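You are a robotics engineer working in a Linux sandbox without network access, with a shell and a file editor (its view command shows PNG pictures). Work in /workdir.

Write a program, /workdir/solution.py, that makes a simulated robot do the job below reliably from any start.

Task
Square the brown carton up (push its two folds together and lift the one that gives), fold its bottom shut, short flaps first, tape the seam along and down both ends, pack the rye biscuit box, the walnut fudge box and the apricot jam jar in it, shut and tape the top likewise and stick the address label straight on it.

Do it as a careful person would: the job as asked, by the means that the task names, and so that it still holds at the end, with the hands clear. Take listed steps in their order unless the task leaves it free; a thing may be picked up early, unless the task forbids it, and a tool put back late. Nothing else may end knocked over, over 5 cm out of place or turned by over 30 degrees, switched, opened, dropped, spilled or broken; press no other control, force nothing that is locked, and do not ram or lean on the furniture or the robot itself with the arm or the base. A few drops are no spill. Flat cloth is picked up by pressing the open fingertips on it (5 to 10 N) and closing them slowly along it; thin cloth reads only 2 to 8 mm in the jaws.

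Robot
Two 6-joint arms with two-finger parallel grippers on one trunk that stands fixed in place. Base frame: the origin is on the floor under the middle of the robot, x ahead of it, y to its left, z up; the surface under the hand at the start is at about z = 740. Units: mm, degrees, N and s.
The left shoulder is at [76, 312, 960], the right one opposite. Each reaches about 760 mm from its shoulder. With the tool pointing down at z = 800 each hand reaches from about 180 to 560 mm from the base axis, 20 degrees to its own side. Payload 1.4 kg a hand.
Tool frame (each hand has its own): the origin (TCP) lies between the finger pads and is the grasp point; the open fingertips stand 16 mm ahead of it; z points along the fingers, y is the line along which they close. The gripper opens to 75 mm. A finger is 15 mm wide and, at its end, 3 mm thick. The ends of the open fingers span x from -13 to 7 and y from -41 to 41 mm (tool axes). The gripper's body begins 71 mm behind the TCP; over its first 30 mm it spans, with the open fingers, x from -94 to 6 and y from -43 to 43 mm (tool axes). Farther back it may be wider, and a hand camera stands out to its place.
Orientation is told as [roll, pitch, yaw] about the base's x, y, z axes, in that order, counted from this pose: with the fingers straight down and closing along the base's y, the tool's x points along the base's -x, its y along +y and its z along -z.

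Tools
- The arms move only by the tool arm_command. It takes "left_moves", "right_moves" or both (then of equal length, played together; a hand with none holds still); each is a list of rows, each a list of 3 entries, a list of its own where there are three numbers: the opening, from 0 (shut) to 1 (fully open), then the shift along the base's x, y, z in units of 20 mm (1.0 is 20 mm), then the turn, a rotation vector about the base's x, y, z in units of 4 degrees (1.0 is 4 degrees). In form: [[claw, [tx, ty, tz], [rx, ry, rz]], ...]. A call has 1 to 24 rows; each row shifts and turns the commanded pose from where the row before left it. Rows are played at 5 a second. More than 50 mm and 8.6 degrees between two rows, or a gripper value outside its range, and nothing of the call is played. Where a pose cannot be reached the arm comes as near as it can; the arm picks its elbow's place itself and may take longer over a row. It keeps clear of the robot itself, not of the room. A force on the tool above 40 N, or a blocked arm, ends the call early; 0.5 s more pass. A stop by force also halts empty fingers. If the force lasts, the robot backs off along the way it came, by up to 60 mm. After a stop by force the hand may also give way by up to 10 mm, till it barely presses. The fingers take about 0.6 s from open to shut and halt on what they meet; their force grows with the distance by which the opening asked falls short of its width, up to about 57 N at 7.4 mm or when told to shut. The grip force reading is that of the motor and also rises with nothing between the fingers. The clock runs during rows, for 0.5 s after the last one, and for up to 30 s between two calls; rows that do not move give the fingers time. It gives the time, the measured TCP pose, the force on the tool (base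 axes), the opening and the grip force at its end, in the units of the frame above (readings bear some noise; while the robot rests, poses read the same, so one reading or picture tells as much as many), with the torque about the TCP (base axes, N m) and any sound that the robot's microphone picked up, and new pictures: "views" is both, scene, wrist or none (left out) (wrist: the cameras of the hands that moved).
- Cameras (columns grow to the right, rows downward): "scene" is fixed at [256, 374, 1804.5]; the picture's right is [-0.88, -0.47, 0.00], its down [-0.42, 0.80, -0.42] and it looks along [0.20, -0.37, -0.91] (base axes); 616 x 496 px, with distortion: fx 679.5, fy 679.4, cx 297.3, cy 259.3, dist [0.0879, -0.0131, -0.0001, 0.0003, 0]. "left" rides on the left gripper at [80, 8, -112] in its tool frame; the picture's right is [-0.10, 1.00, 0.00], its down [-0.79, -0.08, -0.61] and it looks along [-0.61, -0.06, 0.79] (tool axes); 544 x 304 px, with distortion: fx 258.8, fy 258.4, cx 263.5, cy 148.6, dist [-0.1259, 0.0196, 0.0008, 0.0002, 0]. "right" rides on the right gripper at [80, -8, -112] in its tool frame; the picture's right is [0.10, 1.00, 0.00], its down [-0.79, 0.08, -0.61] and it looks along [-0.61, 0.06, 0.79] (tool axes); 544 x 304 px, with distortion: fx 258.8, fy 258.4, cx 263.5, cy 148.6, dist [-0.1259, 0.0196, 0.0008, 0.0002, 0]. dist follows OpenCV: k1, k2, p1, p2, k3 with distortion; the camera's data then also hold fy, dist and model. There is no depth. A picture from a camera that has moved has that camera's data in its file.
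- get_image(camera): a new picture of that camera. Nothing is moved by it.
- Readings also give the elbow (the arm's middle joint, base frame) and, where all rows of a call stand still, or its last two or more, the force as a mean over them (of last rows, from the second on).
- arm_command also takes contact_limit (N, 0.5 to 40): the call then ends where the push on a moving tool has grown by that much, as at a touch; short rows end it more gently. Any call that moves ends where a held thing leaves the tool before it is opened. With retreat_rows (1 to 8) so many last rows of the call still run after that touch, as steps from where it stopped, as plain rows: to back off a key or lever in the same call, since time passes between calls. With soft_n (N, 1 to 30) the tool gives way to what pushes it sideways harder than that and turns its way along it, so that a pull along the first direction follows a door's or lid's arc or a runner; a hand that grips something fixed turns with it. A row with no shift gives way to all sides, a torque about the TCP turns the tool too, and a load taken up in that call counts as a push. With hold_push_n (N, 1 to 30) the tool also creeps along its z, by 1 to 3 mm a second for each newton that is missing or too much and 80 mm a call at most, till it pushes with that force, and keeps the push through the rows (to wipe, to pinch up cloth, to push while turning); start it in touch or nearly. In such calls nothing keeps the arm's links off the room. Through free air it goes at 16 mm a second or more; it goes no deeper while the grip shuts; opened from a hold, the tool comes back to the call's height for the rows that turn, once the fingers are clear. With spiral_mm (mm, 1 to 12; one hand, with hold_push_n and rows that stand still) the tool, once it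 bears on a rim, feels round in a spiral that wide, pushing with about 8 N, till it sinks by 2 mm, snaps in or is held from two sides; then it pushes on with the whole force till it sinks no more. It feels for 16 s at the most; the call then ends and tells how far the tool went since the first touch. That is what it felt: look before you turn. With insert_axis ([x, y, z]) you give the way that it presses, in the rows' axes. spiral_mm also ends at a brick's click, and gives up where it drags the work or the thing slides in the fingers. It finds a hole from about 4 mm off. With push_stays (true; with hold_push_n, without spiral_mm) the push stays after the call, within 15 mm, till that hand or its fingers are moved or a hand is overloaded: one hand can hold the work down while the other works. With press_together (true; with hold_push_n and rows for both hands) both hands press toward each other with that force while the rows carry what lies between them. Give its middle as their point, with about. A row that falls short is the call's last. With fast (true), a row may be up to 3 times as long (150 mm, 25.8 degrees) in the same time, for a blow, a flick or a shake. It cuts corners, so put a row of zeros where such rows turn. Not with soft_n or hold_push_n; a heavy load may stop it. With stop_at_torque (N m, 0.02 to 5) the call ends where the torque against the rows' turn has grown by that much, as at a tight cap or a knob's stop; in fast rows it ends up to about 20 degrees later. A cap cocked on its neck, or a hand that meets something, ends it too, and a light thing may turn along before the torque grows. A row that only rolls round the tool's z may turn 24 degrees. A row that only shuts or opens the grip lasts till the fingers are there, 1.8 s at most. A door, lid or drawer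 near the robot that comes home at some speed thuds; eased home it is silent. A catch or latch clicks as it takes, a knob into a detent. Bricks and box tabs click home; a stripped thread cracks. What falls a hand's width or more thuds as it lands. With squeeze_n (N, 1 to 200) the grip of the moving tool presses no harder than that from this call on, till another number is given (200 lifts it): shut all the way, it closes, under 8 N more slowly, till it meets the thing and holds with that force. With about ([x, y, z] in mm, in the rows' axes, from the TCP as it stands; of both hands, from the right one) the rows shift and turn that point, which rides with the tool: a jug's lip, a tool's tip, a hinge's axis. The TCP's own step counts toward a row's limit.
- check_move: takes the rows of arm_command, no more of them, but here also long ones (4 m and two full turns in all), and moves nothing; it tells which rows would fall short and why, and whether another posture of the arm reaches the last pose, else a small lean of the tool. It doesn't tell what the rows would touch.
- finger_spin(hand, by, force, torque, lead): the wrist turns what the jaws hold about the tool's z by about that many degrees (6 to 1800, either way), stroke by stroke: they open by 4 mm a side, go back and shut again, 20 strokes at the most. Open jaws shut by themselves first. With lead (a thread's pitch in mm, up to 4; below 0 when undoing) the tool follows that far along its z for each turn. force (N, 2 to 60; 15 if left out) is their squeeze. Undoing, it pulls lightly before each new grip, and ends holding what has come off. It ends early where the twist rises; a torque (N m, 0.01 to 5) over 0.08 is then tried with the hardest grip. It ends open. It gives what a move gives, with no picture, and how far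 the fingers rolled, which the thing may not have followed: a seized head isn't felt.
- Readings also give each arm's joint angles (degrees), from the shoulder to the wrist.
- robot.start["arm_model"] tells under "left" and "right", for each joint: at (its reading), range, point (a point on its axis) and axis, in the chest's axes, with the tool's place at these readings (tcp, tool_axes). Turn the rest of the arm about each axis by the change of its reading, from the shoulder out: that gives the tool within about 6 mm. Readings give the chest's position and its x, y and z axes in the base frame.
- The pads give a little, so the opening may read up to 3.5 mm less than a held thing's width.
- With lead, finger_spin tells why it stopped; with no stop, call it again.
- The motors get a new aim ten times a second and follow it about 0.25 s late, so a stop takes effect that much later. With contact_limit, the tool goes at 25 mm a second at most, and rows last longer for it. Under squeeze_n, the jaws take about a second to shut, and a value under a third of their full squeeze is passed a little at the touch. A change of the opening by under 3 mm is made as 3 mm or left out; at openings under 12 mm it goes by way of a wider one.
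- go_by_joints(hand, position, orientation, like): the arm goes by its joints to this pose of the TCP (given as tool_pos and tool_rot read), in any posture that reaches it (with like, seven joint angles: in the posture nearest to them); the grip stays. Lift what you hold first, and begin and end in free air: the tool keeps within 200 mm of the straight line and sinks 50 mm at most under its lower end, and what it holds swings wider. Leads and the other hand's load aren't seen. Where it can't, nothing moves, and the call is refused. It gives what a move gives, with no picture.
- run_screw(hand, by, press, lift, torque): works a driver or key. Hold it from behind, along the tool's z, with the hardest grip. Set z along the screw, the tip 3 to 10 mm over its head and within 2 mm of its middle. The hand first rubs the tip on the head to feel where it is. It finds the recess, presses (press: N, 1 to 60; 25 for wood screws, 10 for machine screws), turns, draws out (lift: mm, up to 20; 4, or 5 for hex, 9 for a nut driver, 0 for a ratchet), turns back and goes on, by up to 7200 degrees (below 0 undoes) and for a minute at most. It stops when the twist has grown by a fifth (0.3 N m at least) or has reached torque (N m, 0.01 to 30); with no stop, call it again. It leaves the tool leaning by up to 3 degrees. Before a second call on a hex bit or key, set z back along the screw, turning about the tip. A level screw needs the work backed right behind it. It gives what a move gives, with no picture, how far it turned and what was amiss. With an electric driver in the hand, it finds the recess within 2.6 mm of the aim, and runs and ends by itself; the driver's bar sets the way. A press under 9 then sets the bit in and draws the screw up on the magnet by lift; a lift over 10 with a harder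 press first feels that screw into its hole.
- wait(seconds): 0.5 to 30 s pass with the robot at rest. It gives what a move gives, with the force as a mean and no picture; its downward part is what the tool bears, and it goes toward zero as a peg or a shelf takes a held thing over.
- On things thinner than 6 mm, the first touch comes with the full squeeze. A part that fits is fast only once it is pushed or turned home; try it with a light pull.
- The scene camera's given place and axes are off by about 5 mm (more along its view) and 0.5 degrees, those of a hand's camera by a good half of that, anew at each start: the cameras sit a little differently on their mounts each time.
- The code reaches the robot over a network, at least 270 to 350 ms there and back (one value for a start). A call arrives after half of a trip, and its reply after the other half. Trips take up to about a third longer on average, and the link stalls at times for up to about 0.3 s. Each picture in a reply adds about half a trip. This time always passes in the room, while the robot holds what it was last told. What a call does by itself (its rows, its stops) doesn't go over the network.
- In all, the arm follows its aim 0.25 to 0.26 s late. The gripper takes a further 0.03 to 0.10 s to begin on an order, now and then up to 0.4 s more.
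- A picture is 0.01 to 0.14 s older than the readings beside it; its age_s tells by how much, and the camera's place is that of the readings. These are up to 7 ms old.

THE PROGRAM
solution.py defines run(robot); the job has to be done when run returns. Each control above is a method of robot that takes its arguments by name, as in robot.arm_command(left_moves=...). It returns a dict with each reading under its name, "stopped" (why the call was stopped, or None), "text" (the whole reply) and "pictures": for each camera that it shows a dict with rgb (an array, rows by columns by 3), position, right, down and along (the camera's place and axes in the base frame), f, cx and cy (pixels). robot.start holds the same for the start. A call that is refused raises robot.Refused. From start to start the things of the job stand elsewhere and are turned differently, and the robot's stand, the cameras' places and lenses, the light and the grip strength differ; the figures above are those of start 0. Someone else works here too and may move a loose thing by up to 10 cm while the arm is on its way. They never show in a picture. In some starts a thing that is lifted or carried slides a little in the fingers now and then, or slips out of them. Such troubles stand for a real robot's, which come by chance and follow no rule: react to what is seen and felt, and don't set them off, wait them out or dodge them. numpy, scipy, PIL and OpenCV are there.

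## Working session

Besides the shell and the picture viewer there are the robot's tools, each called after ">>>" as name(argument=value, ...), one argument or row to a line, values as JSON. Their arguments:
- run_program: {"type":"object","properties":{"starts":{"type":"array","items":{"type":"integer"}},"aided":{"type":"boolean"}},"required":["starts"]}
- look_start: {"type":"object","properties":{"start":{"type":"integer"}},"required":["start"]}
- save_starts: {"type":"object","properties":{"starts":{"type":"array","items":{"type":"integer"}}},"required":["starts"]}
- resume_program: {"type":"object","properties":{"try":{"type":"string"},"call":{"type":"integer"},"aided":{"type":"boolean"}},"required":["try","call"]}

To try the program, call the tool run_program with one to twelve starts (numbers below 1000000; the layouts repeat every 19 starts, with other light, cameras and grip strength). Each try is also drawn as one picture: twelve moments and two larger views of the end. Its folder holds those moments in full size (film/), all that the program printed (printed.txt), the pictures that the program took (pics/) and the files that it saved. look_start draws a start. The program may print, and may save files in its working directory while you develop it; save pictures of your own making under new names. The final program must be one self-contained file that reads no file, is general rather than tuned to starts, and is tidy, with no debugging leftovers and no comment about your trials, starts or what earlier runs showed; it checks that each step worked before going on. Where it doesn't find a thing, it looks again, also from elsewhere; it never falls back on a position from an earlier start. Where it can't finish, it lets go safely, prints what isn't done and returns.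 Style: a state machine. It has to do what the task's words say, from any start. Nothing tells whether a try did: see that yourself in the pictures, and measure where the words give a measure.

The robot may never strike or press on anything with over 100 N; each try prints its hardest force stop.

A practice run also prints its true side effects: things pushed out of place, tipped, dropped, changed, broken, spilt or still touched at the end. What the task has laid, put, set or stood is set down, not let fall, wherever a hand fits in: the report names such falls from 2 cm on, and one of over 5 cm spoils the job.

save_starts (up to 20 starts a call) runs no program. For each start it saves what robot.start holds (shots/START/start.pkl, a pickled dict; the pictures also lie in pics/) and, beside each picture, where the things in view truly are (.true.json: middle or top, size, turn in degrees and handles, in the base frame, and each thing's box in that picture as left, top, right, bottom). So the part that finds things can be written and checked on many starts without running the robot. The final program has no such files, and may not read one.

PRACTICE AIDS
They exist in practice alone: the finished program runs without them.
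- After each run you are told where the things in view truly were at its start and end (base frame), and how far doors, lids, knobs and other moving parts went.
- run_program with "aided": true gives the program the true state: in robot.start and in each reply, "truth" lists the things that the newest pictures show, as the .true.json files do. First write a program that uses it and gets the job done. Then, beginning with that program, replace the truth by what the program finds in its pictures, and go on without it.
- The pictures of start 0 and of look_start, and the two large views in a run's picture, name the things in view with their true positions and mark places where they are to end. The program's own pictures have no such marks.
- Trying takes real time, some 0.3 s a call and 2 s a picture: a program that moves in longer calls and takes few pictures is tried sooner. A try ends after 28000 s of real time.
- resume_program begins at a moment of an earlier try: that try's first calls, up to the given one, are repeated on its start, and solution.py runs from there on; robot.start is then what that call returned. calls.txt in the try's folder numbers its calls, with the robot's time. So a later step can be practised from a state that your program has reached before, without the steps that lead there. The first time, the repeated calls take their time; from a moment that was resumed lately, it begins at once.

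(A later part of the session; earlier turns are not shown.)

```bash
cd /workdir && cat src/d_job.py
```

```text
# ---------------------------------------------------------------- the job

THINGS = ('flat carton', 'feeder', 'gun', RYE, FUDGE, JAR)
CARTONS = ('flat carton', 'lying carton', 'bottom', 'carton on end', 'top')
UNKNOWN = [block((400, 0, 780), (600, 1400, 80)), block((700, 0, 900), (300, 900, 400))]
# Where a hand's camera looks from and at, counted from the things on its side, and the roll of its wrist.
VIEWS = (((60, 60, 330), (0, 50, 0), 0), ((-130, 110, 300), (20, 0, 0), 80), ((90, -110, 280), (0, 0, 0), -50),
         ((-60, -100, 300), (0, 40, 0), -90), ((30, 90, 260), (-20, -90, 0), 60), ((110, 20, 250), (-20, -20, 0), 0))
# The same in the base frame, for the left hand, as long as a thing is missing.
FURTHER_VIEWS = (((400, 450, 1060), (430, 460, 740)), ((330, 80, 1080), (650, -30, 820)),
                 ((300, 340, 1050), (320, 360, 740)), ((470, 330, 1050), (540, 340, 740)),
                 ((370, 530, 1050), (430, 570, 740)))
# Where a hand's camera looks from to find one thing again, counted from that thing.
EYES = {'left': ((-70, 40, 265), (40, -60, 295), (-110, 120, 245)),
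        'right': ((-30, 20, 295), (-110, -60, 265), (40, 90, 285))}
# The heights at which the left and the right fingers meet the folds, try by try.
FOLD_HEIGHTS = ((3.2, 7.6), (3.2, 9), (4.4, 7.6), (3.2, 6.2), (4.4, 9.3), (2.6, 5))
FLAT_OUTLINE = np.array([(u, v, 0) for u, v in product(np.linspace(-101, 251, 30), np.linspace(-128, 128, 22))
                         if abs(u - 75) == 176 or abs(v) == 128])
SCOOP_DIPS = (42, 50)
SLIDES = range(0, 151, 30)
SLIDE_ERROR = vec(0, 12, -4)  # a slid carton may stay this far toward the edge of the right hand's reach
# The roller's place along the seam and over it, the gun's lean, and its push along the seam and upward.
TAPE_START = ((-116, -48, 12, 9, 1), (-116, -30, 12, 9, 1), (-116, -5, 12, 9, 2), (-116, 12, 12, 7, 3),
              (-112, 23, 10, 3, 1), (-103, 21, 8, 2), (-96, 14, 6, 2, -7), (-55, 14, 5, 2, -8), (-15, 14, 5, 2, -8))
TAPE_END = ((20, 14, 15, 1, -7), (55, 14, 30, 1, -7), (85, 14, 45, 1, -6), (104, 14, 54, 1, -6),
            (118, 12, 57, 0, -5), (131, 2, 59), (131, -10, 59), (116, -16, 59, -7), (116, -36, 59, -7))
TAPE_CUT = ((116, -56, 59, -7), (116, -56, 48, -6), (116, -56, 38, -5), (117, -56, 30, -5))
# The left hand's way into the carton for each of the goods: along the seam, across it, height, dip and lean.
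WAYS_IN = {name: [(s, across * part, z, dip, lean * part) for s, z, dip, part in (
    (-5, 985, 72, 0), (-5, 950, 78, 0), (-8, 900, 80, .3), (-12, 860, 80, .6), (-16, 820, 80, 1), (-16, 777, 80, 1))]
    for name, across, lean in ((RYE, 34, 12), (FUDGE, -30, -12))}
WAYS_IN[JAR] = [(-40, 0, 975, 60), (-42, 0, 930, 60), (-60, 0, 905, 60),
                (-62, 0, 860, 59), (-62, 0, 820, 55), (-62, 0, 777, 54)]

TASKS = ('square the carton up', 'fold and tape the bottom', *(f'pack the {name}' for name in GOODS),
         'fold and tape the top', 'put the tape gun back', 'stick the label on')
CARTON_STATES = ('make_room', 'square', 'overbend', 'stand_up', 'place_carton', 'true_up', 'spread', 'fold_short',
                 'fold_long', 'refold', 'hold_flaps', 'check_seam', 'turn_over', 'set_upright')
# Where the job takes up again when a state has failed, if not with that same state.
RETRY = {**dict.fromkeys(CARTON_STATES, 'find_carton'), 'tape': 'regrip_gun', 'pack': 'put_goods_back',
         'lay_label': 'find_label', 'press_label': 'find_label'}
MOST_FAILURES, MOST_VISITS = 4, 20


class Job:
    """Each state is a method that does one step, checks it, and gives the next state or raises Trouble."""

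    def __init__(self, robot):
        self.arms = Arms(robot)
        self.world = World(self.arms)
        self.state, self.failed, self.end = 'survey', None, 'bottom'
        self.todo, self.tries = list(TASKS), Counter()
        self.scene = View('scene', robot.start['pictures']['scene'], {}, [])
        self.parks = {hand: self.choose_park(hand) for hand in HANDS}
        self.leaflet, self.place, self.settled = None, None, False
        self.gun_home, self.gun_rest, self.taped, self.picked_at = None, None, False, None

    def run(self):
        while self.state != 'done':
            self.step()
        print('Not done: ' + '; '.join(self.todo) if self.todo else 'The parcel is packed, taped and labelled.')

    def step(self):
        self.tries['begun', self.state] += 1
        if self.tries['begun', self.state] > MOST_VISITS:
            self.state = 'stop'
        try:
            self.state = getattr(self, self.state)()
        except (Trouble, self.arms.robot.Refused) as trouble:
            print(f'{self.state}: {trouble}')
            self.tries['failed', self.state, self.end] += 1
            self.failed, self.state = self.state, 'done' if self.state == 'stop' else 'recover'

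    def tick(self, task):
        self.todo = [each for each in self.todo if each != task]

    # ------------------------------------------------------------ moving and looking

    def travel(self, hand, pose, *but, **options):
        self.arms.travel(hand, pose, self.world.blocks(*but), **options)

    def choose_park(self, hand):
        """A place at the side from which the arm hides little from the scene camera."""
        side = SIDE[hand]
        rays = np.array([(x, y, TABLE) for x in range(250, 700, 50) for y in range(-450, 451, 50)]) - self.scene.eye
        parks = [Pose(vec(x, y * side, 955), rot(Z, yaw * side) @ DOWN, 1)
                 for x, y, yaw in ((270, 520, 45), (200, 560, 60), (110, 580, 80), (20, 580, 98))]
        return min(parks, key=lambda park: (self.scene.cast(rays, arm_blocks(hand, park, 10))[0] >= 0).sum())

    def park(self, *hands):
        for hand in hands:
            if norm(self.arms.goal(hand).p - self.parks[hand].p) > 30:
                self.travel(hand, self.parks[hand])

    def viewpoint(self, hand, eye, target, wrist=0, grip=1):
        """A free pose that shows the target from about there, with the wrist rolled about as asked."""
        best, blocks = (-np.inf, None), self.world.blocks()
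        for share in (0, .2, .4, .7):
            poses = [looking(hand, eye + (vec(380, 260 * SIDE[hand], 1050) - eye) * share, target, roll)
                     for roll in range(0, 360, 15)]
            q, spare = map(np.array, zip(*(solve(hand, pose.p, pose.R) for pose in poses)))
            free = (spare > 3) & (self.arms.clearance(hand, q, grip, blocks).min(1) > 25)
            score = np.where(free, -np.abs(q[:, 5] - wrist) - 75 * share, -np.inf)
            if score.max() > best[0]:
                best = (score.max(), poses[score.argmax()]._replace(grip=grip))
        return best[1]

    def view_from(self, hand, eye, target, wrist=0):
        pose = self.viewpoint(hand, eye, target, wrist)
        if pose is not None:
            self.travel(hand, pose)
        return self.world.shoot(hand)

    def look(self, name, spread, views):
        """Finds a thing again that has shifted by about the spread, or else farther.

        Gives the share of its edges that shows there, or 0 if that is too little.
        """
        world = self.world
        start, before = world.belief(), world[name]
        best = (0, 0, start, False)
        found_within = np.maximum(spread, np.resize((9, 9, 5, 0, 0, 0, 0, 0), len(spread)))
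        for width, first in product((1, 2, None), range(len(views))):
            if best[3]:
                break
            world.believe(start)
            if width:
                world.loosen(name, np.multiply(spread, width))
            elif not world.locate(views[first], name, found_within):
                continue
            for view in views[first + (not width):] + views[:first]:
                world.observe(view, [name])
            found, count = world.count_edges(name, views)
            score = (found - .2 * count) * (1 if width else .85)
            if score > best[0] and found > .3 * count:
                likely = not width or (np.abs(world[name] - before) < 2 * width * np.add(spread, .3))[:3].all()
                best = (score, found / count, world.belief(), likely and found > .42 * count)
        world.believe(best[2])
        return best[1]

    def check_there(self, name, *hands):
        """Makes sure that nobody has moved a thing while the hands were on their way."""
        world, views = self.world, self.shots('scene', *hands)
        before, place, spread = world.belief(), world[name], np.full(len(world[name]), 2)
        world.loosen(name, spread)
        found, count = world.count_edges(name, views)
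        if found < .35 * count - 3 and not (self.look(name, spread, views) and norm((world[name] - place)[:2]) < 12):
            raise Trouble(f'the {name} is not where it was')
        world.believe(before)

    def tell_carton(self, guesses, views):
        """Takes the one of the guesses (name, state, spread) that shows best, and gives the state that follows."""
        world = self.world
        start, best = world.belief(), (0, None, None)
        for name, state, spread in guesses:
            world.forget(*CARTONS)
            world.put(name, state, 1)
            share = self.look(name, spread, views)
            if share > best[0] and not (name == 'lying carton' and world[name][3] < 14):
                best = (share, name, world[name])
            world.believe(start)
        world.forget(*CARTONS)
        _, name, state = best
        if name is None:
            raise Trouble('the carton is not to be seen')
        world.put(name, state, 1)
        if name == 'lying carton':
            return 'overbend' if state[3] < 70 else 'stand_up'
        if name not in RIM:
            return 'make_room' if name == 'flat carton' else 'set_upright'
        self.end = name
        return 'turn_over' if name == 'bottom' and TASKS[1] not in self.todo else 'place_carton'

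    def shots(self, *cameras):
        return [self.world.shoot(camera) for camera in cameras]

    def look_for(self, name):
        """Finds a loose thing again, with a hand from above and with the scene camera."""
        world, hand = self.world, 'left' if name in GOODS else 'right'
        for attempt, eye in enumerate(EYES[hand] * 2):
            aside = heading(self.arms.random.uniform(0, 360)) * 80 * (attempt >= 3)
            middle = vec(*world[name][:2], TABLE + 25) + aside
            if self.look(name, (12, 12, 8), [self.view_from(hand, middle + eye, middle), world.shoot('scene')]):
                return world[name]
            self.park(hand)
            world.locate(world.shoot('scene'), name)
        raise Trouble(f'the {name} is not to be seen')

    def look_at_flat(self, spread):
        if not self.look('flat carton', spread, self.shots('scene', *HANDS)):
            raise Trouble('the flat carton is not to be seen')

    def table_edge(self):
        return self.leaflet[0] - 375

    def rim(self):
        return Rim(self.end, *self.world[self.end][:4])

    # ------------------------------------------------------------ survey

    def search_view(self, view):
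        world = self.world
        known = list(world.things)
        if known:
            world.observe(view, known)
        for name in THINGS:
            if name not in known:
                world.locate(view, name, (20, 20, 8))
        world.aim(view)
        if self.leaflet is None:
            self.leaflet = next(iter(search(view, 'leaflet')), None)
        world.fixed = UNKNOWN[1:] if self.leaflet is None else standing(LEAFLET)(*self.leaflet)

    def missing(self):
        return [name for name in THINGS if name not in self.world.things] + ['leaflet'] * (self.leaflet is None)

    def survey(self):
        """Finds the things, and the errors of the joints and cameras from how the views disagree."""
        world = self.world
        world.fixed = UNKNOWN
        self.park(*HANDS)
        world.fixed = []
        self.search_view(world.shoot('scene'))
        for hand, away in (('left', vec(0, 170, 0)), ('right', vec(50, -320, 0))):
            middle = vec(*(world['flat carton'][:2] if 'flat carton' in world.things else (400, 80)), TABLE) + away
            mirror, fixed = vec(1, SIDE[hand], 1), world.fixed
            world.fixed = fixed + UNKNOWN[:1]
            views = [self.view_from(hand, middle + mirror * eye, middle + mirror * aim, wrist)
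                     for eye, aim, wrist in VIEWS]
            self.park(hand)
            world.fixed = fixed
            world.measure_fingertips(hand, views)
            for view in views:
                self.search_view(view)
        for hand in HANDS[::-1]:
            for eye, aim in FURTHER_VIEWS:
                if self.missing():
                    self.search_view(self.view_from(hand, *vec(1, SIDE[hand], 1) * (eye, aim)))
            self.park(hand)
        if self.missing():
            raise Trouble('not found: ' + ', '.join(self.missing()))
        self.arms.offsets = {hand: world[hand] for hand in HANDS}
        return 'make_room'

    # ------------------------------------------------------------ squaring up and standing up

    def stance(self, steps, alongs=(-10, -25, -38, 5, 20, 35), pitches=(0, 10, 20, 30, 40, -10, -20), leans=(30,)):
        """The most room that the hands can have, where along the folds that is, and how they tilt for it."""
        blocks = self.world.blocks('flat carton', 'lying carton')

        def merit(along, hand, pitch, lean):
            own = [{hand: step[hand]} for step in steps(along, [(pitch, lean)] * 2) if hand in step]
            return room(own, blocks, enough=16) - abs(pitch) / 10 + (lean - 30) * .8

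        def best_tilt(along, hand):
            return max((merit(along, hand, *tilt), tilt) for tilt in product(pitches, leans))

        plans = []
        for along in alongs:
            spare, tilts = zip(*(best_tilt(along, hand) for hand in HANDS))
            plans.append((min(spare) - abs(along + 5) / 12, along, tilts))
        return max(plans)

    def squeezing_stance(self, place, **options):
        def steps(*stance):
            sleeve = Sleeve(*place, *stance)
            return [sleeve.beside(7, (3, 4)), sleeve.squeezed(9, 28, (3, 8)), sleeve.squeezed(90, 4, (3, 8))]

        return self.stance(steps, **options)

    def sliding_room(self, place, shift):
        """The room for bending the carton over and for taking its flap, once it is slid to the right by so much."""
        blocks = self.world.blocks('flat carton', 'lying carton') + [PLATFORM]
        at = place + heading(place[2]) * shift
        clear = min(distances(scatter(lying_carton(*at, angle, 0)), blocks).min() for angle in (85, 135))
        if clear < -10:
            return clear - 6
        scoop = max(room([{'right': pose} for x, y, yaw in (at, at + SLIDE_ERROR)
                          for pose in scooping(upper_hinge(x, y, yaw, 89), yaw + 90, dip)[1::4]], blocks)
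                    for dip in SCOOP_DIPS)
        return min(clear - 4, scoop)

    def later_room(self, place):
< truncated lines 287-995 >
...name, place, *stance, 80))
        if not self.look(name, (4, 4, 3), self.shots('left', 'scene')):
            self.look_for(name)
            self.travel('left', goods_grip(name, place, *stance, 80))
        off = vec(*(world[name] - place)[:2], 0 if name == JAR else wrap(world[name][2] - place[2], 180))
        if norm(off) > 15:
            raise Trouble(f'the {name} is not where it was')
        place = place + off
        arms.move(left=goods_grip(name, place, *stance, 45), step=15, learn=.8)
        if arms.move(left=goods_grip(name, place, *stance), step=5, contact_limit=10):
            raise Trouble(f'the fingers came down on the {name}')
        arms.jaws('left', 0, squeeze_n=30)
        self.check_held(name)
        return place

    def check_held(self, name):
        if not -10 < self.arms.gap('left') - GOODS[name][1] < 12:
            raise Trouble(f'the {name} is not in the fingers')

    def shift_goods(self, name, spare):
        """Takes one of the goods just over the table to a free place nearby, where spare(place) is ample."""
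        arms, start = self.arms, self.look_for(name)
        blocks = self.world.blocks(name) + [PLATFORM]

        def merit(shift):
            clear = [distances(scatter(MODELS[name](*at)), blocks).min() for at in np.linspace(start, start + shift, 5)]
            least = min(spare(start + shift), clear[-1] - 12, start[0] + shift[0] - self.table_edge() - 20, 15)
            if least > -5:
                least = min(least, self.goods_stance(name, [start + shift])[0] + 6)
            return least - norm(shift) / 30 - 5 * max(min(clear[0] - 2, 10) - min(clear), 0)

        shift = max(product(range(-30, 91, 30), range(0, 181, 30), (0,) if name == JAR else (-25, 0, 25)), key=merit)
        _, *stance = self.goods_stance(name, [start, start + shift], (0, 6, 12, 20, 30))
        start = self.grip_goods(name, *stance)
        arms.move(left=[goods_grip(name, at, *stance, 10, 0) for at in (start, start + shift)], step=12, learn=.6)
        self.world.put(name, start + shift, 1)
        arms.move(left=goods_grip(name, start + shift, *stance, 0, 0), step=5)
        self.check_held(name)
        arms.jaws('left', 1)
        arms.shift('left', Z * 80, step=15)

    def lies_inside(self, name):
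        """Whether the colour of one of the goods shows where it belongs in the carton."""
        rim = self.rim()
        self.travel('left', rim.inside(60, 0, 990, 70)._replace(grip=1))
        view = self.world.shoot('left')
        self.world.aim(view)
        s, o = WAYS_IN[name][-1][:2]
        spots = [rim.at(s + along, o + across, -68) for along in range(-20, 31, 4) for across in range(-32, 33, 4)]
        return view.share(COLOURS[name], np.array([spots]))[0] > (.3 if name == JAR else .05)

    def next_goods(self):
        return next((name for name in GOODS if f'pack the {name}' in self.todo), None)

    def pick_goods(self):
        """Lifts the next of the goods, unless it has slipped into the carton."""
        arms, name = self.arms, self.next_goods()
        if name is None:
            return 'fold_short'
        self.park('right')
        if self.tries['lifted', name] and self.lies_inside(name):
            return self.packed(name)
        spare, *stance = self.goods_stance(name, [self.look_for(name)])
        if spare < 0 and self.tries['shifted', name] < 2:
            self.tries['shifted', name] += 1
            self.shift_goods(name, lambda place: 15)
            return 'pick_goods'
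        place = self.grip_goods(name, *stance)
        self.picked_at = hand = goods_grip(name, place, *stance, 0, 0)
        arms.load['left'] = [(*((vec(*place[:2], TABLE + 20) + heading(place[2]) * along - hand.p) @ hand.R), 34)
                             for along in ((0,) if name == JAR else (-35, 0, 35))]
        arms.move(left=goods_grip(name, place, *stance, 90, 0), step=15)
        self.tries['lifted', name] += 1
        return 'pack'

    def pack(self):
        """Sets what the left hand holds down in the carton."""
        arms, name = self.arms, self.next_goods()
        way = [self.rim().inside(*step) for step in WAYS_IN[name]]
        self.travel('left', way[0], name, step=25)
        self.check_there('top')
        arms.move(left=way[:-2], step=12, learn=.7)
        for along in (0, 9, -7):
            down = [pose._replace(p=pose.p + self.rim().a * along) for pose in way[-2:]]
            arms.move(left=down, step=5, contact_limit=16)
            height = arms.pose('left').p[2] - way[-1].p[2]
            if height < 18:
                break
        if height > 45:
            raise Trouble(f'the {name} does not go in')
        self.check_held(name)
        arms.jaws('left', (arms.gap('left') + 10) / OPENING)
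        arms.load['left'] = ()
        arms.move(left=[pose for pose in way[::-1] if pose.p[2] > arms.pose('left').p[2] - 15], step=15)
        return self.packed(name)

    def set_goods_down(self):
        arms, spot = self.arms, self.picked_at
        self.travel('left', spot._replace(p=spot.p + Z * 70), self.next_goods())
        arms.move(left=spot._replace(p=spot.p + Z * 30), step=10, learn=.8)
        arms.move(left=spot, step=5, contact_limit=14)
        arms.jaws('left', 1)
        arms.load['left'] = ()
        arms.shift('left', Z * 80, step=15)

    def put_goods_back(self):
        """Frees the left hand, so that the carton can be found and drawn back to its place."""
        if not self.arms.load['left']:
            return 'pick_goods'
        self.set_goods_down()
        return 'find_carton'

    def packed(self, name):
        self.world.forget(name)
        self.tick(f'pack the {name}')
        return 'pick_goods'

    # ------------------------------------------------------------ labelling

    def shows_paper(self, view, spots):
        self.world.aim(view)
        return view.share('white', np.array([spots]))[0] > .2

    def label_over_flap(self, view):
        """Whether something white lies or hangs in front of the brown of the right flap."""
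        return self.shows_paper(view, [self.rim().at(s, o, 2) for s in range(-55, 16, 10) for o in range(-68, -27, 8)])

    def take_label(self):
        """Pinches the label's free end and peels it off the feeder."""
        arms, world = self.arms, self.world
        self.park('left')
        middle = vec(*world['feeder'][:2], TABLE + 75)
        view = self.view_from('right', middle + (-130, -40, 190), middle)
        if not self.look('feeder', (8, 8, 4), [view, world.shoot('scene')]):
            raise Trouble('the label feeder is not to be seen')
        if not self.shows_paper(view, scatter(MODELS['feeder'](*world['feeder'])[1:2])):
            raise Trouble('there is no label on the feeder')
        blocks = world.blocks('feeder')
        dip = max(range(25, 56, 5), key=lambda dip: room(
            [{'right': pose} for pose in peeling(*world['feeder'], dip)], blocks, enough=10) - dip / 8)
        self.travel('right', peeling(*world['feeder'], dip)[0])
        self.look('feeder', (3, 3, 1), self.shots('right'))
        shy = max(3 - 3 * self.tries['label missed'], -3)
        way = peeling(*world['feeder'], dip, shy)
        arms.move(right=way[1], step=8, learn=.9)
        arms.move(right=way[2], step=6, learn=.7)
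        arms.move(right=way[3:6], step=4, rest=3, squeeze_n=200)
        while arms.gap('right') > 2:
            shy += 5
            way = peeling(*world['feeder'], dip, shy)
            arms.jaws('right', way[4].grip)
            if shy > 18:
                raise Trouble('the fingers catch the feeder')
            arms.move(right=way[4:6], step=4, rest=4)
        arms.move(right=way[6:], step=8)
        arms.load['right'] = [(-3 + 35 * side, 0, 100 - 15 * side, 14) for side in (-1, 0, 1)]
        return 'lay_label'

    def lay_label(self):
        """Lines the label up over the right flap, lays it down from its far end on, and lets go of it."""
        arms, world, rim = self.arms, self.world, self.rim()
        azimuth, dip, free = rim.seam - 180, 25, 92
        tips = rim.at(-52, LABEL_ASIDE, 16) - heading(azimuth, dip + 9) * free
        self.travel('right', label_pinch(tips + Z * 15, azimuth, dip))
        self.view_from('left', rim.at(-20, 110, 220), rim.at(0, LABEL_ASIDE, 20))
        self.check_there('top', 'left')
        for _ in range(2):
            arms.move(right=label_pinch(tips, azimuth, dip), step=8, learn=.9)
            hand = arms.pose('right')
            held = hand.p + hand.R @ vec(-3, 0, 16)
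            world.put('label', (*(held + heading(azimuth, dip + 9) * free), azimuth, dip + 9), 1)
            world.loosen('top', (3, 3, 1.5, 1, 1, 1, 1, 1))
            views = self.shots('scene', 'left')
            for view in views:
                world.observe(view, ['top'])
            if not (self.look('label', (6, 6, 6, 4, 5), views) or any(map(self.label_over_flap, views))):
                world.forget('label')
                arms.load['right'] = ()
                self.tries['label missed'] += 1
                raise Trouble('the label is not in the fingers')
            rim, (*end, pointing, _) = self.rim(), world['label']
            swing = wrap(rim.seam - 180 - pointing)
            span = rot(Z, swing) @ (held - end)
            azimuth, tips = azimuth + swing, rim.at(-52, LABEL_ASIDE, 16) + span
        world.forget('label')
        arms.load['right'] = ()
        self.tries['label laid'] += 1
        free, slope = np.hypot(span @ rim.a, span[2]), atan2(span[2], span @ rim.a)
        arms.move(right=label_pinch(tips, azimuth, dip), learn=.7)
        across = LABEL_ASIDE + span @ rim.d
        arms.move(right=[label_pinch(rim.at(free * cos(t) - 52, across, 2 + free * sin(t)), azimuth, dip)
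                         for t in np.linspace(slope, 7, 6)], step=4)
        self.travel('left', rim.on_label(-42, 40))
        arms.move(left=rim.on_label(-42, 12), step=10, learn=.9)
        arms.move(left=rim.dabbing(-42) + rim.dabbing(-24) + rim.dabbing(-6)[:-1], step=12)
        tips = rim.at(free - 53, across, 2 + free * sin(7))
        arms.move(right=label_pinch(tips, azimuth, dip, 14), rest=2)
        arms.move(right=[label_pinch(tips + rim.way(*by), azimuth, dip, 14) for by in ((30, 0, 0), (90, -60, 50))],
                  step=6)
        arms.move(left=rim.on_label(-6, 12))
        return 'press_label'

    def press_label(self):
        arms, world, rim = self.arms, self.world, self.rim()
        for aside in (0, -22, 22):
            arms.move(left=[pose for s in (-42, -24, -6, 12, 29, 45) for pose in rim.dabbing(s, aside)], step=15)
        arms.move(left=rim.on_label(40, 80), step=15)
        self.park('left')
        views = self.view_carton((4, 4, 2, 1, 1, 1, 1, 1))
        rim = self.rim()
        world.put('label', (*rim.at(-52, LABEL_ASIDE, 2.5), rim.seam - 180, 0), 1)
        seen = self.look('label', (8, 6, .5, 4, 2), views)
        *_, pointing, dip = world['label']
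        world.forget('label')
        if not seen and not any(map(self.label_over_flap, views)):
            self.tries['label laid'] = 0
            raise Trouble('the label is not on the carton')
        if not seen or abs(dip) > 4:
            raise Trouble('the label does not lie flat')
        if abs(wrap(pointing - rim.seam, 180)) < 6:
            self.tick('stick the label on')
        return 'stop'

    def find_label(self):
        return 'lay_label' if self.arms.load['right'] else 'press_label' if self.tries['label laid'] else 'take_label'

    # ------------------------------------------------------------ when a step has failed

    def draw_back(self, hand):
        """Takes the hand off what it works on; what it carries stays in it."""
        arms = self.arms
        arms.untrim(hand)
        p, R, grip, _ = arms.pose(hand)
        if arms.gap(hand) < 8 and self.failed != 'lay_label':
            arms.load[hand] = ()
        if norm(p - self.parks[hand].p) > 30 and p[2] < 1020:
            back = 0 if arms.load[hand] else -R[:, 2] * 45
            up = Z * np.clip(1020 - p[2], 0, 180 if arms.load[hand] else 70)
            with suppress(Blocked):
                arms.move(**{hand: Pose(p, R, 0 if arms.load[hand] else min(grip + .2, 1))}, rest=2)
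            for to in (p + back, p + back + up):
                with suppress(Blocked):
                    arms.move(**{hand: Pose(to, R)}, step=12)

    def recover(self):
        for hand in ('right',) if self.failed in ('fetch_gun', 'tape', 'regrip_gun') else HANDS:
            self.draw_back(hand)
        if self.failed == 'recover' or self.tries['failed', self.failed, self.end] > MOST_FAILURES:
            return 'stop'
        return RETRY.get(self.failed, self.failed)

    def find_carton(self):
        """Finds out whether the carton is flat, lies open or stands, and where."""
        world = self.world
        known = {name: world[name] for name in CARTONS if name in world.slots}
        last = next((known[name] for name in CARTONS if name in world.things),
                    known.get('lying carton', known['flat carton']))
        self.park(*HANDS)
        world.forget(*CARTONS)
        upright = (14, 14, 5, 4, 3, 3, 8, 3)
        if TASKS[0] in self.todo:
            guesses = [('flat carton', last[:3], (12, 12, 5))]
            guesses += [('lying carton', (*last[:3], angle, 0), (12, 12, 5, 10, 8)) for angle in (30, 60, 88)]
            if self.failed in ('stand_up', 'place_carton'):
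                guesses.append(('bottom', (*self.place, 0, 0, 0, 0, 0), upright))
        elif TASKS[1] not in self.todo and not self.tries['seen', 'top']:
            place = known.get('top', self.place)[:3]
            guesses = [('carton on end', place - heading(place[2] + way) * 42 + Z * way, (14, 14, 5))
                       for way in (0, 180)]
            guesses.append(('top', (*place, 0, 0, 0, 0, 0), upright) if self.end == 'top'
                           else ('bottom', known['bottom'], (14, 14, 5, 2, 1, 1, 1, 1)))
        else:
            guesses = [(self.end, (*last[:3], *angles), (14, 14, 6, 6, 12, 12, 10, 10)) for angles in (
                (0, 0, 0, -5, -5), (-20, 0, 0, -5, -5), (0, 45, 45, -5, -5), (0, 88, 88, 50, 50), (0, 90, 90, 88, 88))]
        middle, views = vec(430, 30, 800), self.shots('scene')
        world.fixed, fixed = world.fixed + [block(middle, (400, 500, 260))], world.fixed
        try:
            views += [self.view_from(hand, middle + vec(-90, 190 * SIDE[hand], 300), middle) for hand in HANDS]
            self.park(*HANDS)
        finally:
            world.fixed = fixed
        return self.tell_carton(guesses, views)

    def stop(self):
        """Sets down what the hands hold, and takes them clear."""
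        if self.arms.load['left']:
            self.set_goods_down()
        if self.arms.load['right'] and self.arms.gap('right') > 8:
            self.set_gun_down()
        for hand in HANDS:
            self.draw_back(hand)
        self.park(*HANDS)
        return 'done'
```

```bash
cd /workdir && sed -n 285,640p src/d_job.py
```

```text
    def later_room(self, place):
        return max(self.sliding_room(place, shift) for shift in SLIDES)

    def roomier_place(self, place):
        """Where the flat carton can be drawn to have more room beside its folds."""
        blocks = self.world.blocks('flat carton')

        def clear(x, y, yaw):
            points = vec(x, y, TABLE + 6) + FLAT_OUTLINE @ rot(Z, yaw).T
            folds = x + min(cos(yaw) * u for u in (-101, 251))
            return min(distances(points, blocks).min(), points[:, 0].min() - 150, folds - self.table_edge() - 50)

        def merit(goal):
            if any(clear(*at) < min(at_first + .1 * norm(at - place) - 1, 8) for at in np.linspace(goal, place, 9)):
                return -np.inf
            near_flap = goal[0] + 100 * cos(goal[2]) + 145 * sin(goal[2])
            spare, cost = min(13, near_flap - 175), norm((goal - place) / (30, 30, 12))
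            if spare - cost > best[0]:
                spare = min(spare, self.squeezing_stance(goal, alongs=(-35, -5, 30), pitches=(0, 25))[0])
            if spare - cost > best[0]:
                spare = min(spare, self.later_room(goal) + 4)
            return spare - cost

        at_first, best = clear(*place), (-np.inf, tuple(place))
        best = max((merit(goal), tuple(goal)) for goal in (place, place if self.place is None else self.place))
        for spread, count in ((1, 200), (.4, 60), (.2, 30)):
            for goal in best[1] + self.arms.random.normal(size=(count, 3)) * (50, 35, 14) * spread:
                best = max(best, (merit(goal), tuple(goal)))
        return vec(*best[1])

    def clear_goods(self, poses, blocks):
        """Slides those of the goods away that would be too near to the left hand's poses or to the blocks."""
        middles, radii = balls('left', np.array([solve('left', pose.p, pose.R)[0] for pose in poses]), 0)
        for name in sorted(GOODS, key=lambda name: self.world[name][0]):
            def spare(place, name=name):
                own = MODELS[name](*place)
                return min((distances(middles, own) - radii).min(), distances(scatter(blocks), own).min()) - 8

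            if spare(self.world[name]) < 4:
                self.shift_goods(name, spare)

    def make_room(self):
        """Draws the flat carton to where both hands fit beside its folds, with the goods out of the way."""
        arms, world = self.arms, self.world
        place = world['flat carton']
        if self.tries['drawn', 'flat'] >= 5 or min(self.squeezing_stance(place)[0], self.later_room(place) + 3) > 8:
            return 'square'
        self.tries['drawn', 'flat'] += 1
        with world.without(*GOODS):
            self.place = goal = self.roomier_place(place)
            sleeve = Sleeve(*goal, *self.squeezing_stance(goal)[1:])
            slide = max(SLIDES, key=lambda shift: min(self.sliding_room(goal, shift), 10) + shift / 100)
        swept = [b for at in np.linspace(place, goal, 4)[1:] for b in MODELS['flat carton'](*at)]
        self.clear_goods([sleeve.finger('left', -112, z) for z in (3, 30)],
                         swept + lying_carton(*(goal + sleeve.u * slide), 135, 0))
        if norm(goal - place) < 8:
            return 'square'
        shifts = {hand: Sleeve(*goal).on_top(hand) - Sleeve(*place).on_top(hand) for hand in HANDS}
        press = {hand: -Z * (5 + 9 * norm(shifts[hand]) / max(map(norm, shifts.values()))) for hand in HANDS}
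        drag = {hand: press[hand] + .5 * norm(press[hand]) * at_most(shifts[hand] / 10, 1) for hand in HANDS}
        stance = self.stance(lambda *stance: [Sleeve(*at, *stance).pressing(0, drag) for at in (place, goal)])[1:]
        way = [Sleeve(*at, *stance) for at in np.linspace(place, goal, 5)]
        for hand, pose in way[0].pressing(30).items():
            self.travel(hand, pose)
        self.check_there('flat carton', *HANDS)
        arms.together([way[0].pressing(0), way[0].pressing(0, press)], step=6)
        arms.together([sleeve.pressing(0, drag) for sleeve in way], step=8, swing=3, learn=1)
        arms.trim = {hand: trim * (1, 1, 0) for hand, trim in arms.trim.items()}
        arms.together([way[-1].pressing(0, drag)], step=8)
        arms.untrim()
        arms.together([way[-1].pressing(0, press), way[-1].pressing(0), way[-1].pressing(90)], step=12)
        world.put('flat carton', goal, 1)
        self.look_at_flat((15, 15, 5))
        return 'make_room'

    def feel_table(self, sleeve):
        """Sets the fingertips on the table beside the folds, and learns its height from that."""
        arms = self.arms
        for hand, pose in sleeve.beside(9, (-14, -14)).items():
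            for _ in range(3):
                touched = arms.move(**{hand: pose}, step=1.3, contact_limit=7)
                arms.shift(hand, arms.goal(hand).R[:, 2] * 3, step=1.5, rest=2)
                if not touched or arms.force(hand)[2] > 4:
                    break
            if touched:
                self.world.touch_table(hand)
            arms.shift(hand, Z * 8)
        self.world.settle()
        self.settled = True

    def fold_gives(self, sleeve, heights):
        """Pushes the folds together and lifts the right one; they come nearer if it gives."""
        arms, low = self.arms, (4, 4.5)

        def misses(poses):
            return {hand: poses[hand].aim - arms.pose(hand).p for hand in HANDS}

        def span():
            return norm(np.subtract(*(pose.p + pose.R @ vec(-3, 0, 16) for pose in map(arms.pose, HANDS))))

        def span_after(*steps):
            arms.together([sleeve.squeezed(*step, heights) for step in steps], step=7, swing=3)
            return span()

        arms.together([sleeve.beside(8, low)], step=6, learn=1)
        sleeve.floor += max(arms.force('left')[2] - 5, 0) / 5
        arms.together([sleeve.beside(-3, low), sleeve.squeezed(2, 5, low)], step=3)
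        sleeve.felt = {hand: -miss @ sleeve.u for hand, miss in misses(sleeve.squeezed(2, 5, low)).items()}
        gives, touching_span = False, span()
        if max(map(abs, sleeve.felt.values())) < 14 and sleeve.felt['left'] - sleeve.felt['right'] < 16:
            for _ in range(4):
                arms.together([sleeve.beside(7, heights), sleeve.beside(0, heights)], step=3.5, learn=.8)
                sleeve.floor += max(arms.force('left')[2] - 7, 0) / 7
                if all(abs(miss[2]) < .6 and abs(miss @ sleeve.u) < 1.5
                       for miss in misses(sleeve.beside(0, heights)).values()):
                    break
            if span_after((2, 6)) > touching_span - 9:
                flat = span_after((3, 16))
                span_after((8, 21), (9, 24))
                gives = span_after((9, 29)) > flat - 25 and 6 < flat - span_after((14, 22), (22, 18), (32, 16)) < 45
        if not gives:
            arms.untrim()
            arms.together([{hand: Pose(arms.pose(hand).p - sleeve.u * SIDE[hand] * out + Z * up) for hand in HANDS}
                           for out, up in ((0, 1), (10, 4), (16, 30))], step=8)
        return gives

    def square(self):
        """Pushes the folds together and lifts the right one, which gives."""
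        arms, world = self.arms, self.world
        before = world['flat carton']
        spare, *stance = self.squeezing_stance(before, leans=(30, 24))
        if spare < -8:
            raise Trouble('there is no room beside the folds')
        for hand, pose in Sleeve(*before, *stance).beside(9, (40, 40)).items():
            self.travel(hand, pose)
        self.look_at_flat((3, 3, 1))
        if norm(world['flat carton'] - before) > 10:
            return 'make_room'
        sleeve = Sleeve(*world['flat carton'], *stance)
        arms.together([sleeve.beside(9, (14, 16))], step=15, learn=.8)
        if not self.settled:
            self.feel_table(sleeve)
        self.place = place = world['flat carton']
        sleeve = Sleeve(*place, *stance)
        heights = FOLD_HEIGHTS[self.tries['squeezed'] % len(FOLD_HEIGHTS)]
        self.tries['squeezed'] += 1
        if self.fold_gives(sleeve, heights):
            arms.together([sleeve.squeezed(angle, np.interp(angle, (40, 90), (15, 4)), heights)
                           for angle in range(40, 91, 10)], step=7)
            arms.together([sleeve.squeezed(angle, 0, heights) for angle in range(90, 29, -10)], step=12)
            arms.move(right=[sleeve.finger('right', 250, 85), sleeve.finger('right', 245, 135)], step=15)
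        views = self.shots('scene', *HANDS)
        following = self.tell_carton([('flat carton', place, (12, 12, 5)),
                                      ('lying carton', (*place, 30, 0), (8, 8, 3, 8, 1))], views)
        if following == 'make_room' and norm(world['flat carton'] - place) > 15:
            self.look('feeder', (6, 6, 3), views)
        if following == 'make_room' and self.tries['squeezed'] >= 2 * len(FOLD_HEIGHTS):
            raise Trouble('the carton stayed flat')
        return following

    def overbend(self):
        """Bends the walls over beyond upright so that they stay up, first sliding the carton off the goods."""
        arms, world = self.arms, self.world
        place, start = world['lying carton'][:3], world['lying carton'][3]

        def plan(shift):
            def steps(*stance):
                sleeve = Sleeve(*place, *stance)
                return [sleeve.opened(start, 0), sleeve.opened(90, 0), sleeve.opened(90, shift),
                        {'right': sleeve.astride(135, shift, 8)}]

            spare, *stance = self.stance(steps, (-30, 0, 30), (0, 15, 30, -15), (30, 18))
            off_middle = abs(shift - np.clip(place[1] + 60, 0, 150))
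            return min(spare, self.sliding_room(place, shift)) - off_middle / 25, shift, stance

        _, shift, stance = max(map(plan, SLIDES))
        sleeve = Sleeve(*place, *stance)
        out = min(25, 152 - 150 * cos(start))
        ready = {'left': sleeve.finger('left', -110, 10), 'right': sleeve.astride(start, 0, -35, out)}
        for hand, pose in ready.items():
            if norm(arms.goal(hand).p - pose.p) > 90 or arms.goal(hand).p[2] < pose.p[2] - 25:
                self.travel(hand, pose._replace(p=pose.p + Z * 30))
        arms.together([ready], step=15, learn=.8)
        arms.move(right=sleeve.astride(start, 0, 10, out), step=8)
        arms.together([sleeve.opened(angle, 0) for angle in np.linspace(start, 90, 9)], step=8)
        arms.move(right=sleeve.astride(90, 0, 9), step=5)
        if arms.pose('right').p[2] - arms.goal('right').p[2] < 3:
            arms.move(right=[sleeve.astride(angle, 0) for angle in np.linspace(90, start, 6)]
                      + [sleeve.astride(start, 0, -60)], step=12)
            raise Trouble('the fold slipped from the fingers')
        arms.together([sleeve.opened(90, 0), sleeve.opened(90, shift)], step=10)
        arms.move(right=[sleeve.astride(100, shift), sleeve.astride(100, shift, 8)], step=6)
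        place = place + sleeve.u * shift
        world.put('lying carton', (*place, 100, 0), 1)
        arms.move(left=[sleeve.finger('left', shift - 145, 28), sleeve.finger('left', shift - 175, 90)], step=15)
        self.park('left')
        arms.move(right=[sleeve.astride(angle, shift, 8) for angle in range(100, 136, 5)], step=8)
        arms.wait(8)
        arms.move(right=[sleeve.astride(angle, shift, press) for angle, press in (
            (135, 0), (125, -3), (115, -6), (105, -10), (95, -18), (85, -35), (85, -60))], step=9)
        world.put('lying carton', (*place, 89, 0), 1)
        return 'stand_up'

    def work_steps(self, rim):
        """The poses at which folding and taping that end come nearest to limits: without the gun, and with it."""
        folding = [rim.spreading(40, 64, 4), rim.folding_near(0, 24), rim.folding_far(0, 12), rim.folding_far(90),
                   {'left': rim.on_creased(94), 'right': rim.fork(-8, 0, 10)}, {'left': rim.pinch_left(-8, .6, 50)},
                   {'left': rim.pinch_left(48), 'right': rim.fork(-8, 0, 10)}, {'left': rim.on_left(14, 12)},
                   {'left': rim.on_left(90, 2, 24), 'right': rim.on_right(-12, 25)},
                   {'right': rim.on_right(90, force=13)}]
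        if rim.end == 'top':
            folding += [{'left': rim.inside(*way[0])} for way in WAYS_IN.values()]
        taping = [{'left': rim.holding(2, 18), 'right': rim.taping(-130, -50, 12)}]
        taping += [{'left': rim.holding_aside(3, 14), 'right': rim.taping(*step)}
                   for step in TAPE_END[2::3] + TAPE_CUT[-1:]]
        return folding, taping

    def choose_place(self, end):
        """Where on the table the carton leaves the arms the most room with that end up."""
        blocks = self.world.blocks('lying carton', 'bottom', 'top')

        def spare(place):
            rim = Rim(end, *place)
            feet = np.array([rim.at(s, o, 760 - RIM[end]) for s in (-105, -50, 0, 50, 105) for o in (-80, 0, 80)])
            least = min(distances(feet, blocks).min() - 6, rim.at(60, -45, 0)[0] - self.table_edge())
            if least > -5:
                folding, taping = self.work_steps(rim)
                least = min(least, room(taping, blocks, gun_balls()))
                least = min(least, room(folding, blocks) + 5)
            return least - norm((vec(*place) - (430, 25, 149)) / (20, 20, 2))

        place = max(product((410, 435, 460), (-10, 15, 40), (144, 150, 156)), key=spare)
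        for by in ((12, 15, 3), (6, 8, 1.5)):
            place = max([place] + [place + sign * step for step in np.diag(by) for sign in (1, -1)], key=spare)
        return vec(*place)

    def stand_up(self):
        """Takes the carton by its upper bottom flap and stands it on its top flaps."""
        arms, world = self.arms, self.world
        x, y, yaw, _, _ = world['lying carton']
        middle = vec(x, y, 820)
        self.park('left')
        views = [self.view_from('right', middle + rot(Z, yaw + 90) @ vec(-190, -130, 220), middle)]
        if not self.look('lying carton', (12, 12, 5, 12, 3), self.shots('scene') + views):
            raise Trouble('the carton is not to be seen')
        x, y, yaw, angle, _ = world['lying carton']
        if angle < 66:
            raise Trouble('the walls sank back')
        azimuth = yaw + 90
        hinge = upper_hinge(x, y, yaw, angle)
        blocks = world.blocks('lying carton')
        spare, dip = max((room([{'right': pose} for pose in scooping(hinge, azimuth, dip)], blocks, enough=10)
                          - dip / 10, dip) for dip in SCOOP_DIPS)
        if spare < -18 and self.later_room(vec(x, y, yaw)) > spare + 12 and self.tries['begun', 'overbend'] < 3:
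            return 'overbend'
        self.place = self.choose_place('bottom')
        rim = Rim('bottom', *self.place)
        last = max((78, 70, 62, 54), key=lambda last: min(slack('right', rim.tipped(95, last)), 6) + last / 20)
        way = scooping(hinge, azimuth, dip)
        self.travel('right', way[0])
        self.check_there('lying carton', 'right')
        arms.move(right=way[1:3], step=10)
        arms.move(right=way[3:] + [way[-1]._replace(grip=0)], step=5, rest=3)
        if not 1 < arms.gap('right') < 14:
            raise Trouble('the flap is not in the fingers')
        hinge = hinge + heading(azimuth) * 10
        lifted = flap_pinch(hinge + Z * 25, azimuth, dip)
        hanging = flap_pinch(vec(*hinge[:2], TABLE + 265), azimuth, 66)
        arms.move(right=[lifted, hanging, rim.tipped(55, last, 28)], step=15, swing=4, learn=.7)
        world.forget('lying carton')
        arms.move(right=[rim.tipped(tilt, last, lift) for tilt, lift in (
            (55, 4), (65, 3), (75, 2), (85, -1), (90, -7))], step=8, learn=0)
        arms.jaws('right', .6)
        arms.shift('right', -arms.goal('right').R[:, 2] * 55, step=15)
        world.put('bottom', (*self.place, angle - 90, 0, 0, (90 - last) * .4 - 4, 0), 1)
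        return 'place_carton'

    def view_carton(self, spread):
        """Looks at the upright carton from the scene camera and with both hands."""
        rim = self.rim()
        target = rim.at(0, 0, -10)
        views = [self.view_from('right', rim.at(-40, -260, 170), target),
                 self.view_from('left', rim.at(230, 170, 170), target)]
        views = self.shots('scene') + views
        if not self.look(self.end, spread, views):
            raise Trouble('the carton is not to be seen')
        return views

    def place_carton(self):
        """Draws the carton by its left flap to the place that was chosen."""
        arms, world = self.arms, self.world
        self.view_carton((14, 14, 5, 4, 3, 3, 8, 3))
        self.tick(TASKS[0])
        self.tries['seen', self.end] += 1
        state = world[self.end]
        off = state[:3] - self.place
        if min(state[4:6]) > 70 and min(state[6:]) > 30:
            return 'refold'
        if not -3.5 < state[3] < 5 and self.end == 'bottom' and self.tries['trued'] < 3:
            return 'true_up'
        if norm(off[:2]) < 10 and abs(off[2]) < 2.5 or self.tries['drawn', self.end] >= 3:
            self.tries['drawn', self.end] = 0
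            return 'turn_gun' if self.gun_home is None else 'spread'
        self.draw_carton()
        arms.jaws('left', .5)
        arms.move(left=self.rim().pinch_top(0, .5, 65), step=15)
        return 'place_carton'

    def draw_carton(self):
        arms, state = self.arms, self.world[self.end]
        self.tries['drawn', self.end] += 1
        rim, goal = self.rim(), Rim(self.end, *self.place, state[3])
        self.travel('left', rim.pinch_top(state[6], .6, 65))
        self.check_there(self.end, *HANDS)
        arms.move(left=rim.pinch_top(state[6], .6), step=10, learn=.7)
        arms.move(left=rim.pinch_top(state[6]), rest=3)
        arms.move(left=goal.pinch_top(0), step=8, swing=2.5, learn=1)
        arms.move(left=goal.pinch_top(0))
        self.world.put(self.end, (*self.place, *state[3:6], min(state[6], 3), state[7]), 1)

    def true_up(self):
        """Takes both long flaps and shifts them against each other, so that the corners are square."""
        arms = self.arms
        self.tries['trued'] += 1
        self.draw_carton()
        self.tries['drawn', self.end] -= 1
        rim, state = self.rim(), self.world[self.end]
        goal = Rim(self.end, *self.place, 2)
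        self.travel('right', rim.pinch_right(state[7], .7, 55))
        arms.move(right=rim.pinch_right(state[7] - 4, .7), step=10, learn=.7)
        arms.move(right=[rim.pinch_right(-14, .3), rim.pinch_right(-22)], step=4, rest=3)
        for _ in range(2):
            arms.move(left=goal.pinch_top(0), right=goal.pinch_right(-22), step=3, rest=2, learn=.8)
        arms.move(left=goal.pinch_top(0, .5), right=goal.pinch_right(-10, .6), rest=2)
        arms.move(left=goal.pinch_top(0, .5, 65), right=goal.pinch_right(-10, .6, 65), step=15)
        self.world.put(self.end, (*self.place, 0, *state[4:7], -6), 1)
        return 'place_carton'

    # ------------------------------------------------------------ folding

    def set_flaps(self, *angles):
        self.world.put(self.end, (*self.world[self.end][:4], *angles), 1)

    def spread(self):
        """Bends the long flaps outward, so that the short ones pass between them."""
        arms, rim = self.arms, self.rim()
        near, far, left, right = self.world[self.end][4:]
        out = -12 - FLAP * sin(max(left, right, 0))
        for hand, pose in rim.spreading(out, 125).items():
            self.travel(hand, pose)
        self.check_there(self.end, *HANDS)
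        arms.together([rim.spreading(out, 78)], step=12, learn=.7)
        steps = ((0, 75), (20, 72, 3.5), (40, 64, 4), (-5, 75), (-5, 125))
        arms.together([rim.spreading(*step) for step in steps], step=8)
        self.set_flaps(near, far, -8, -8)
```

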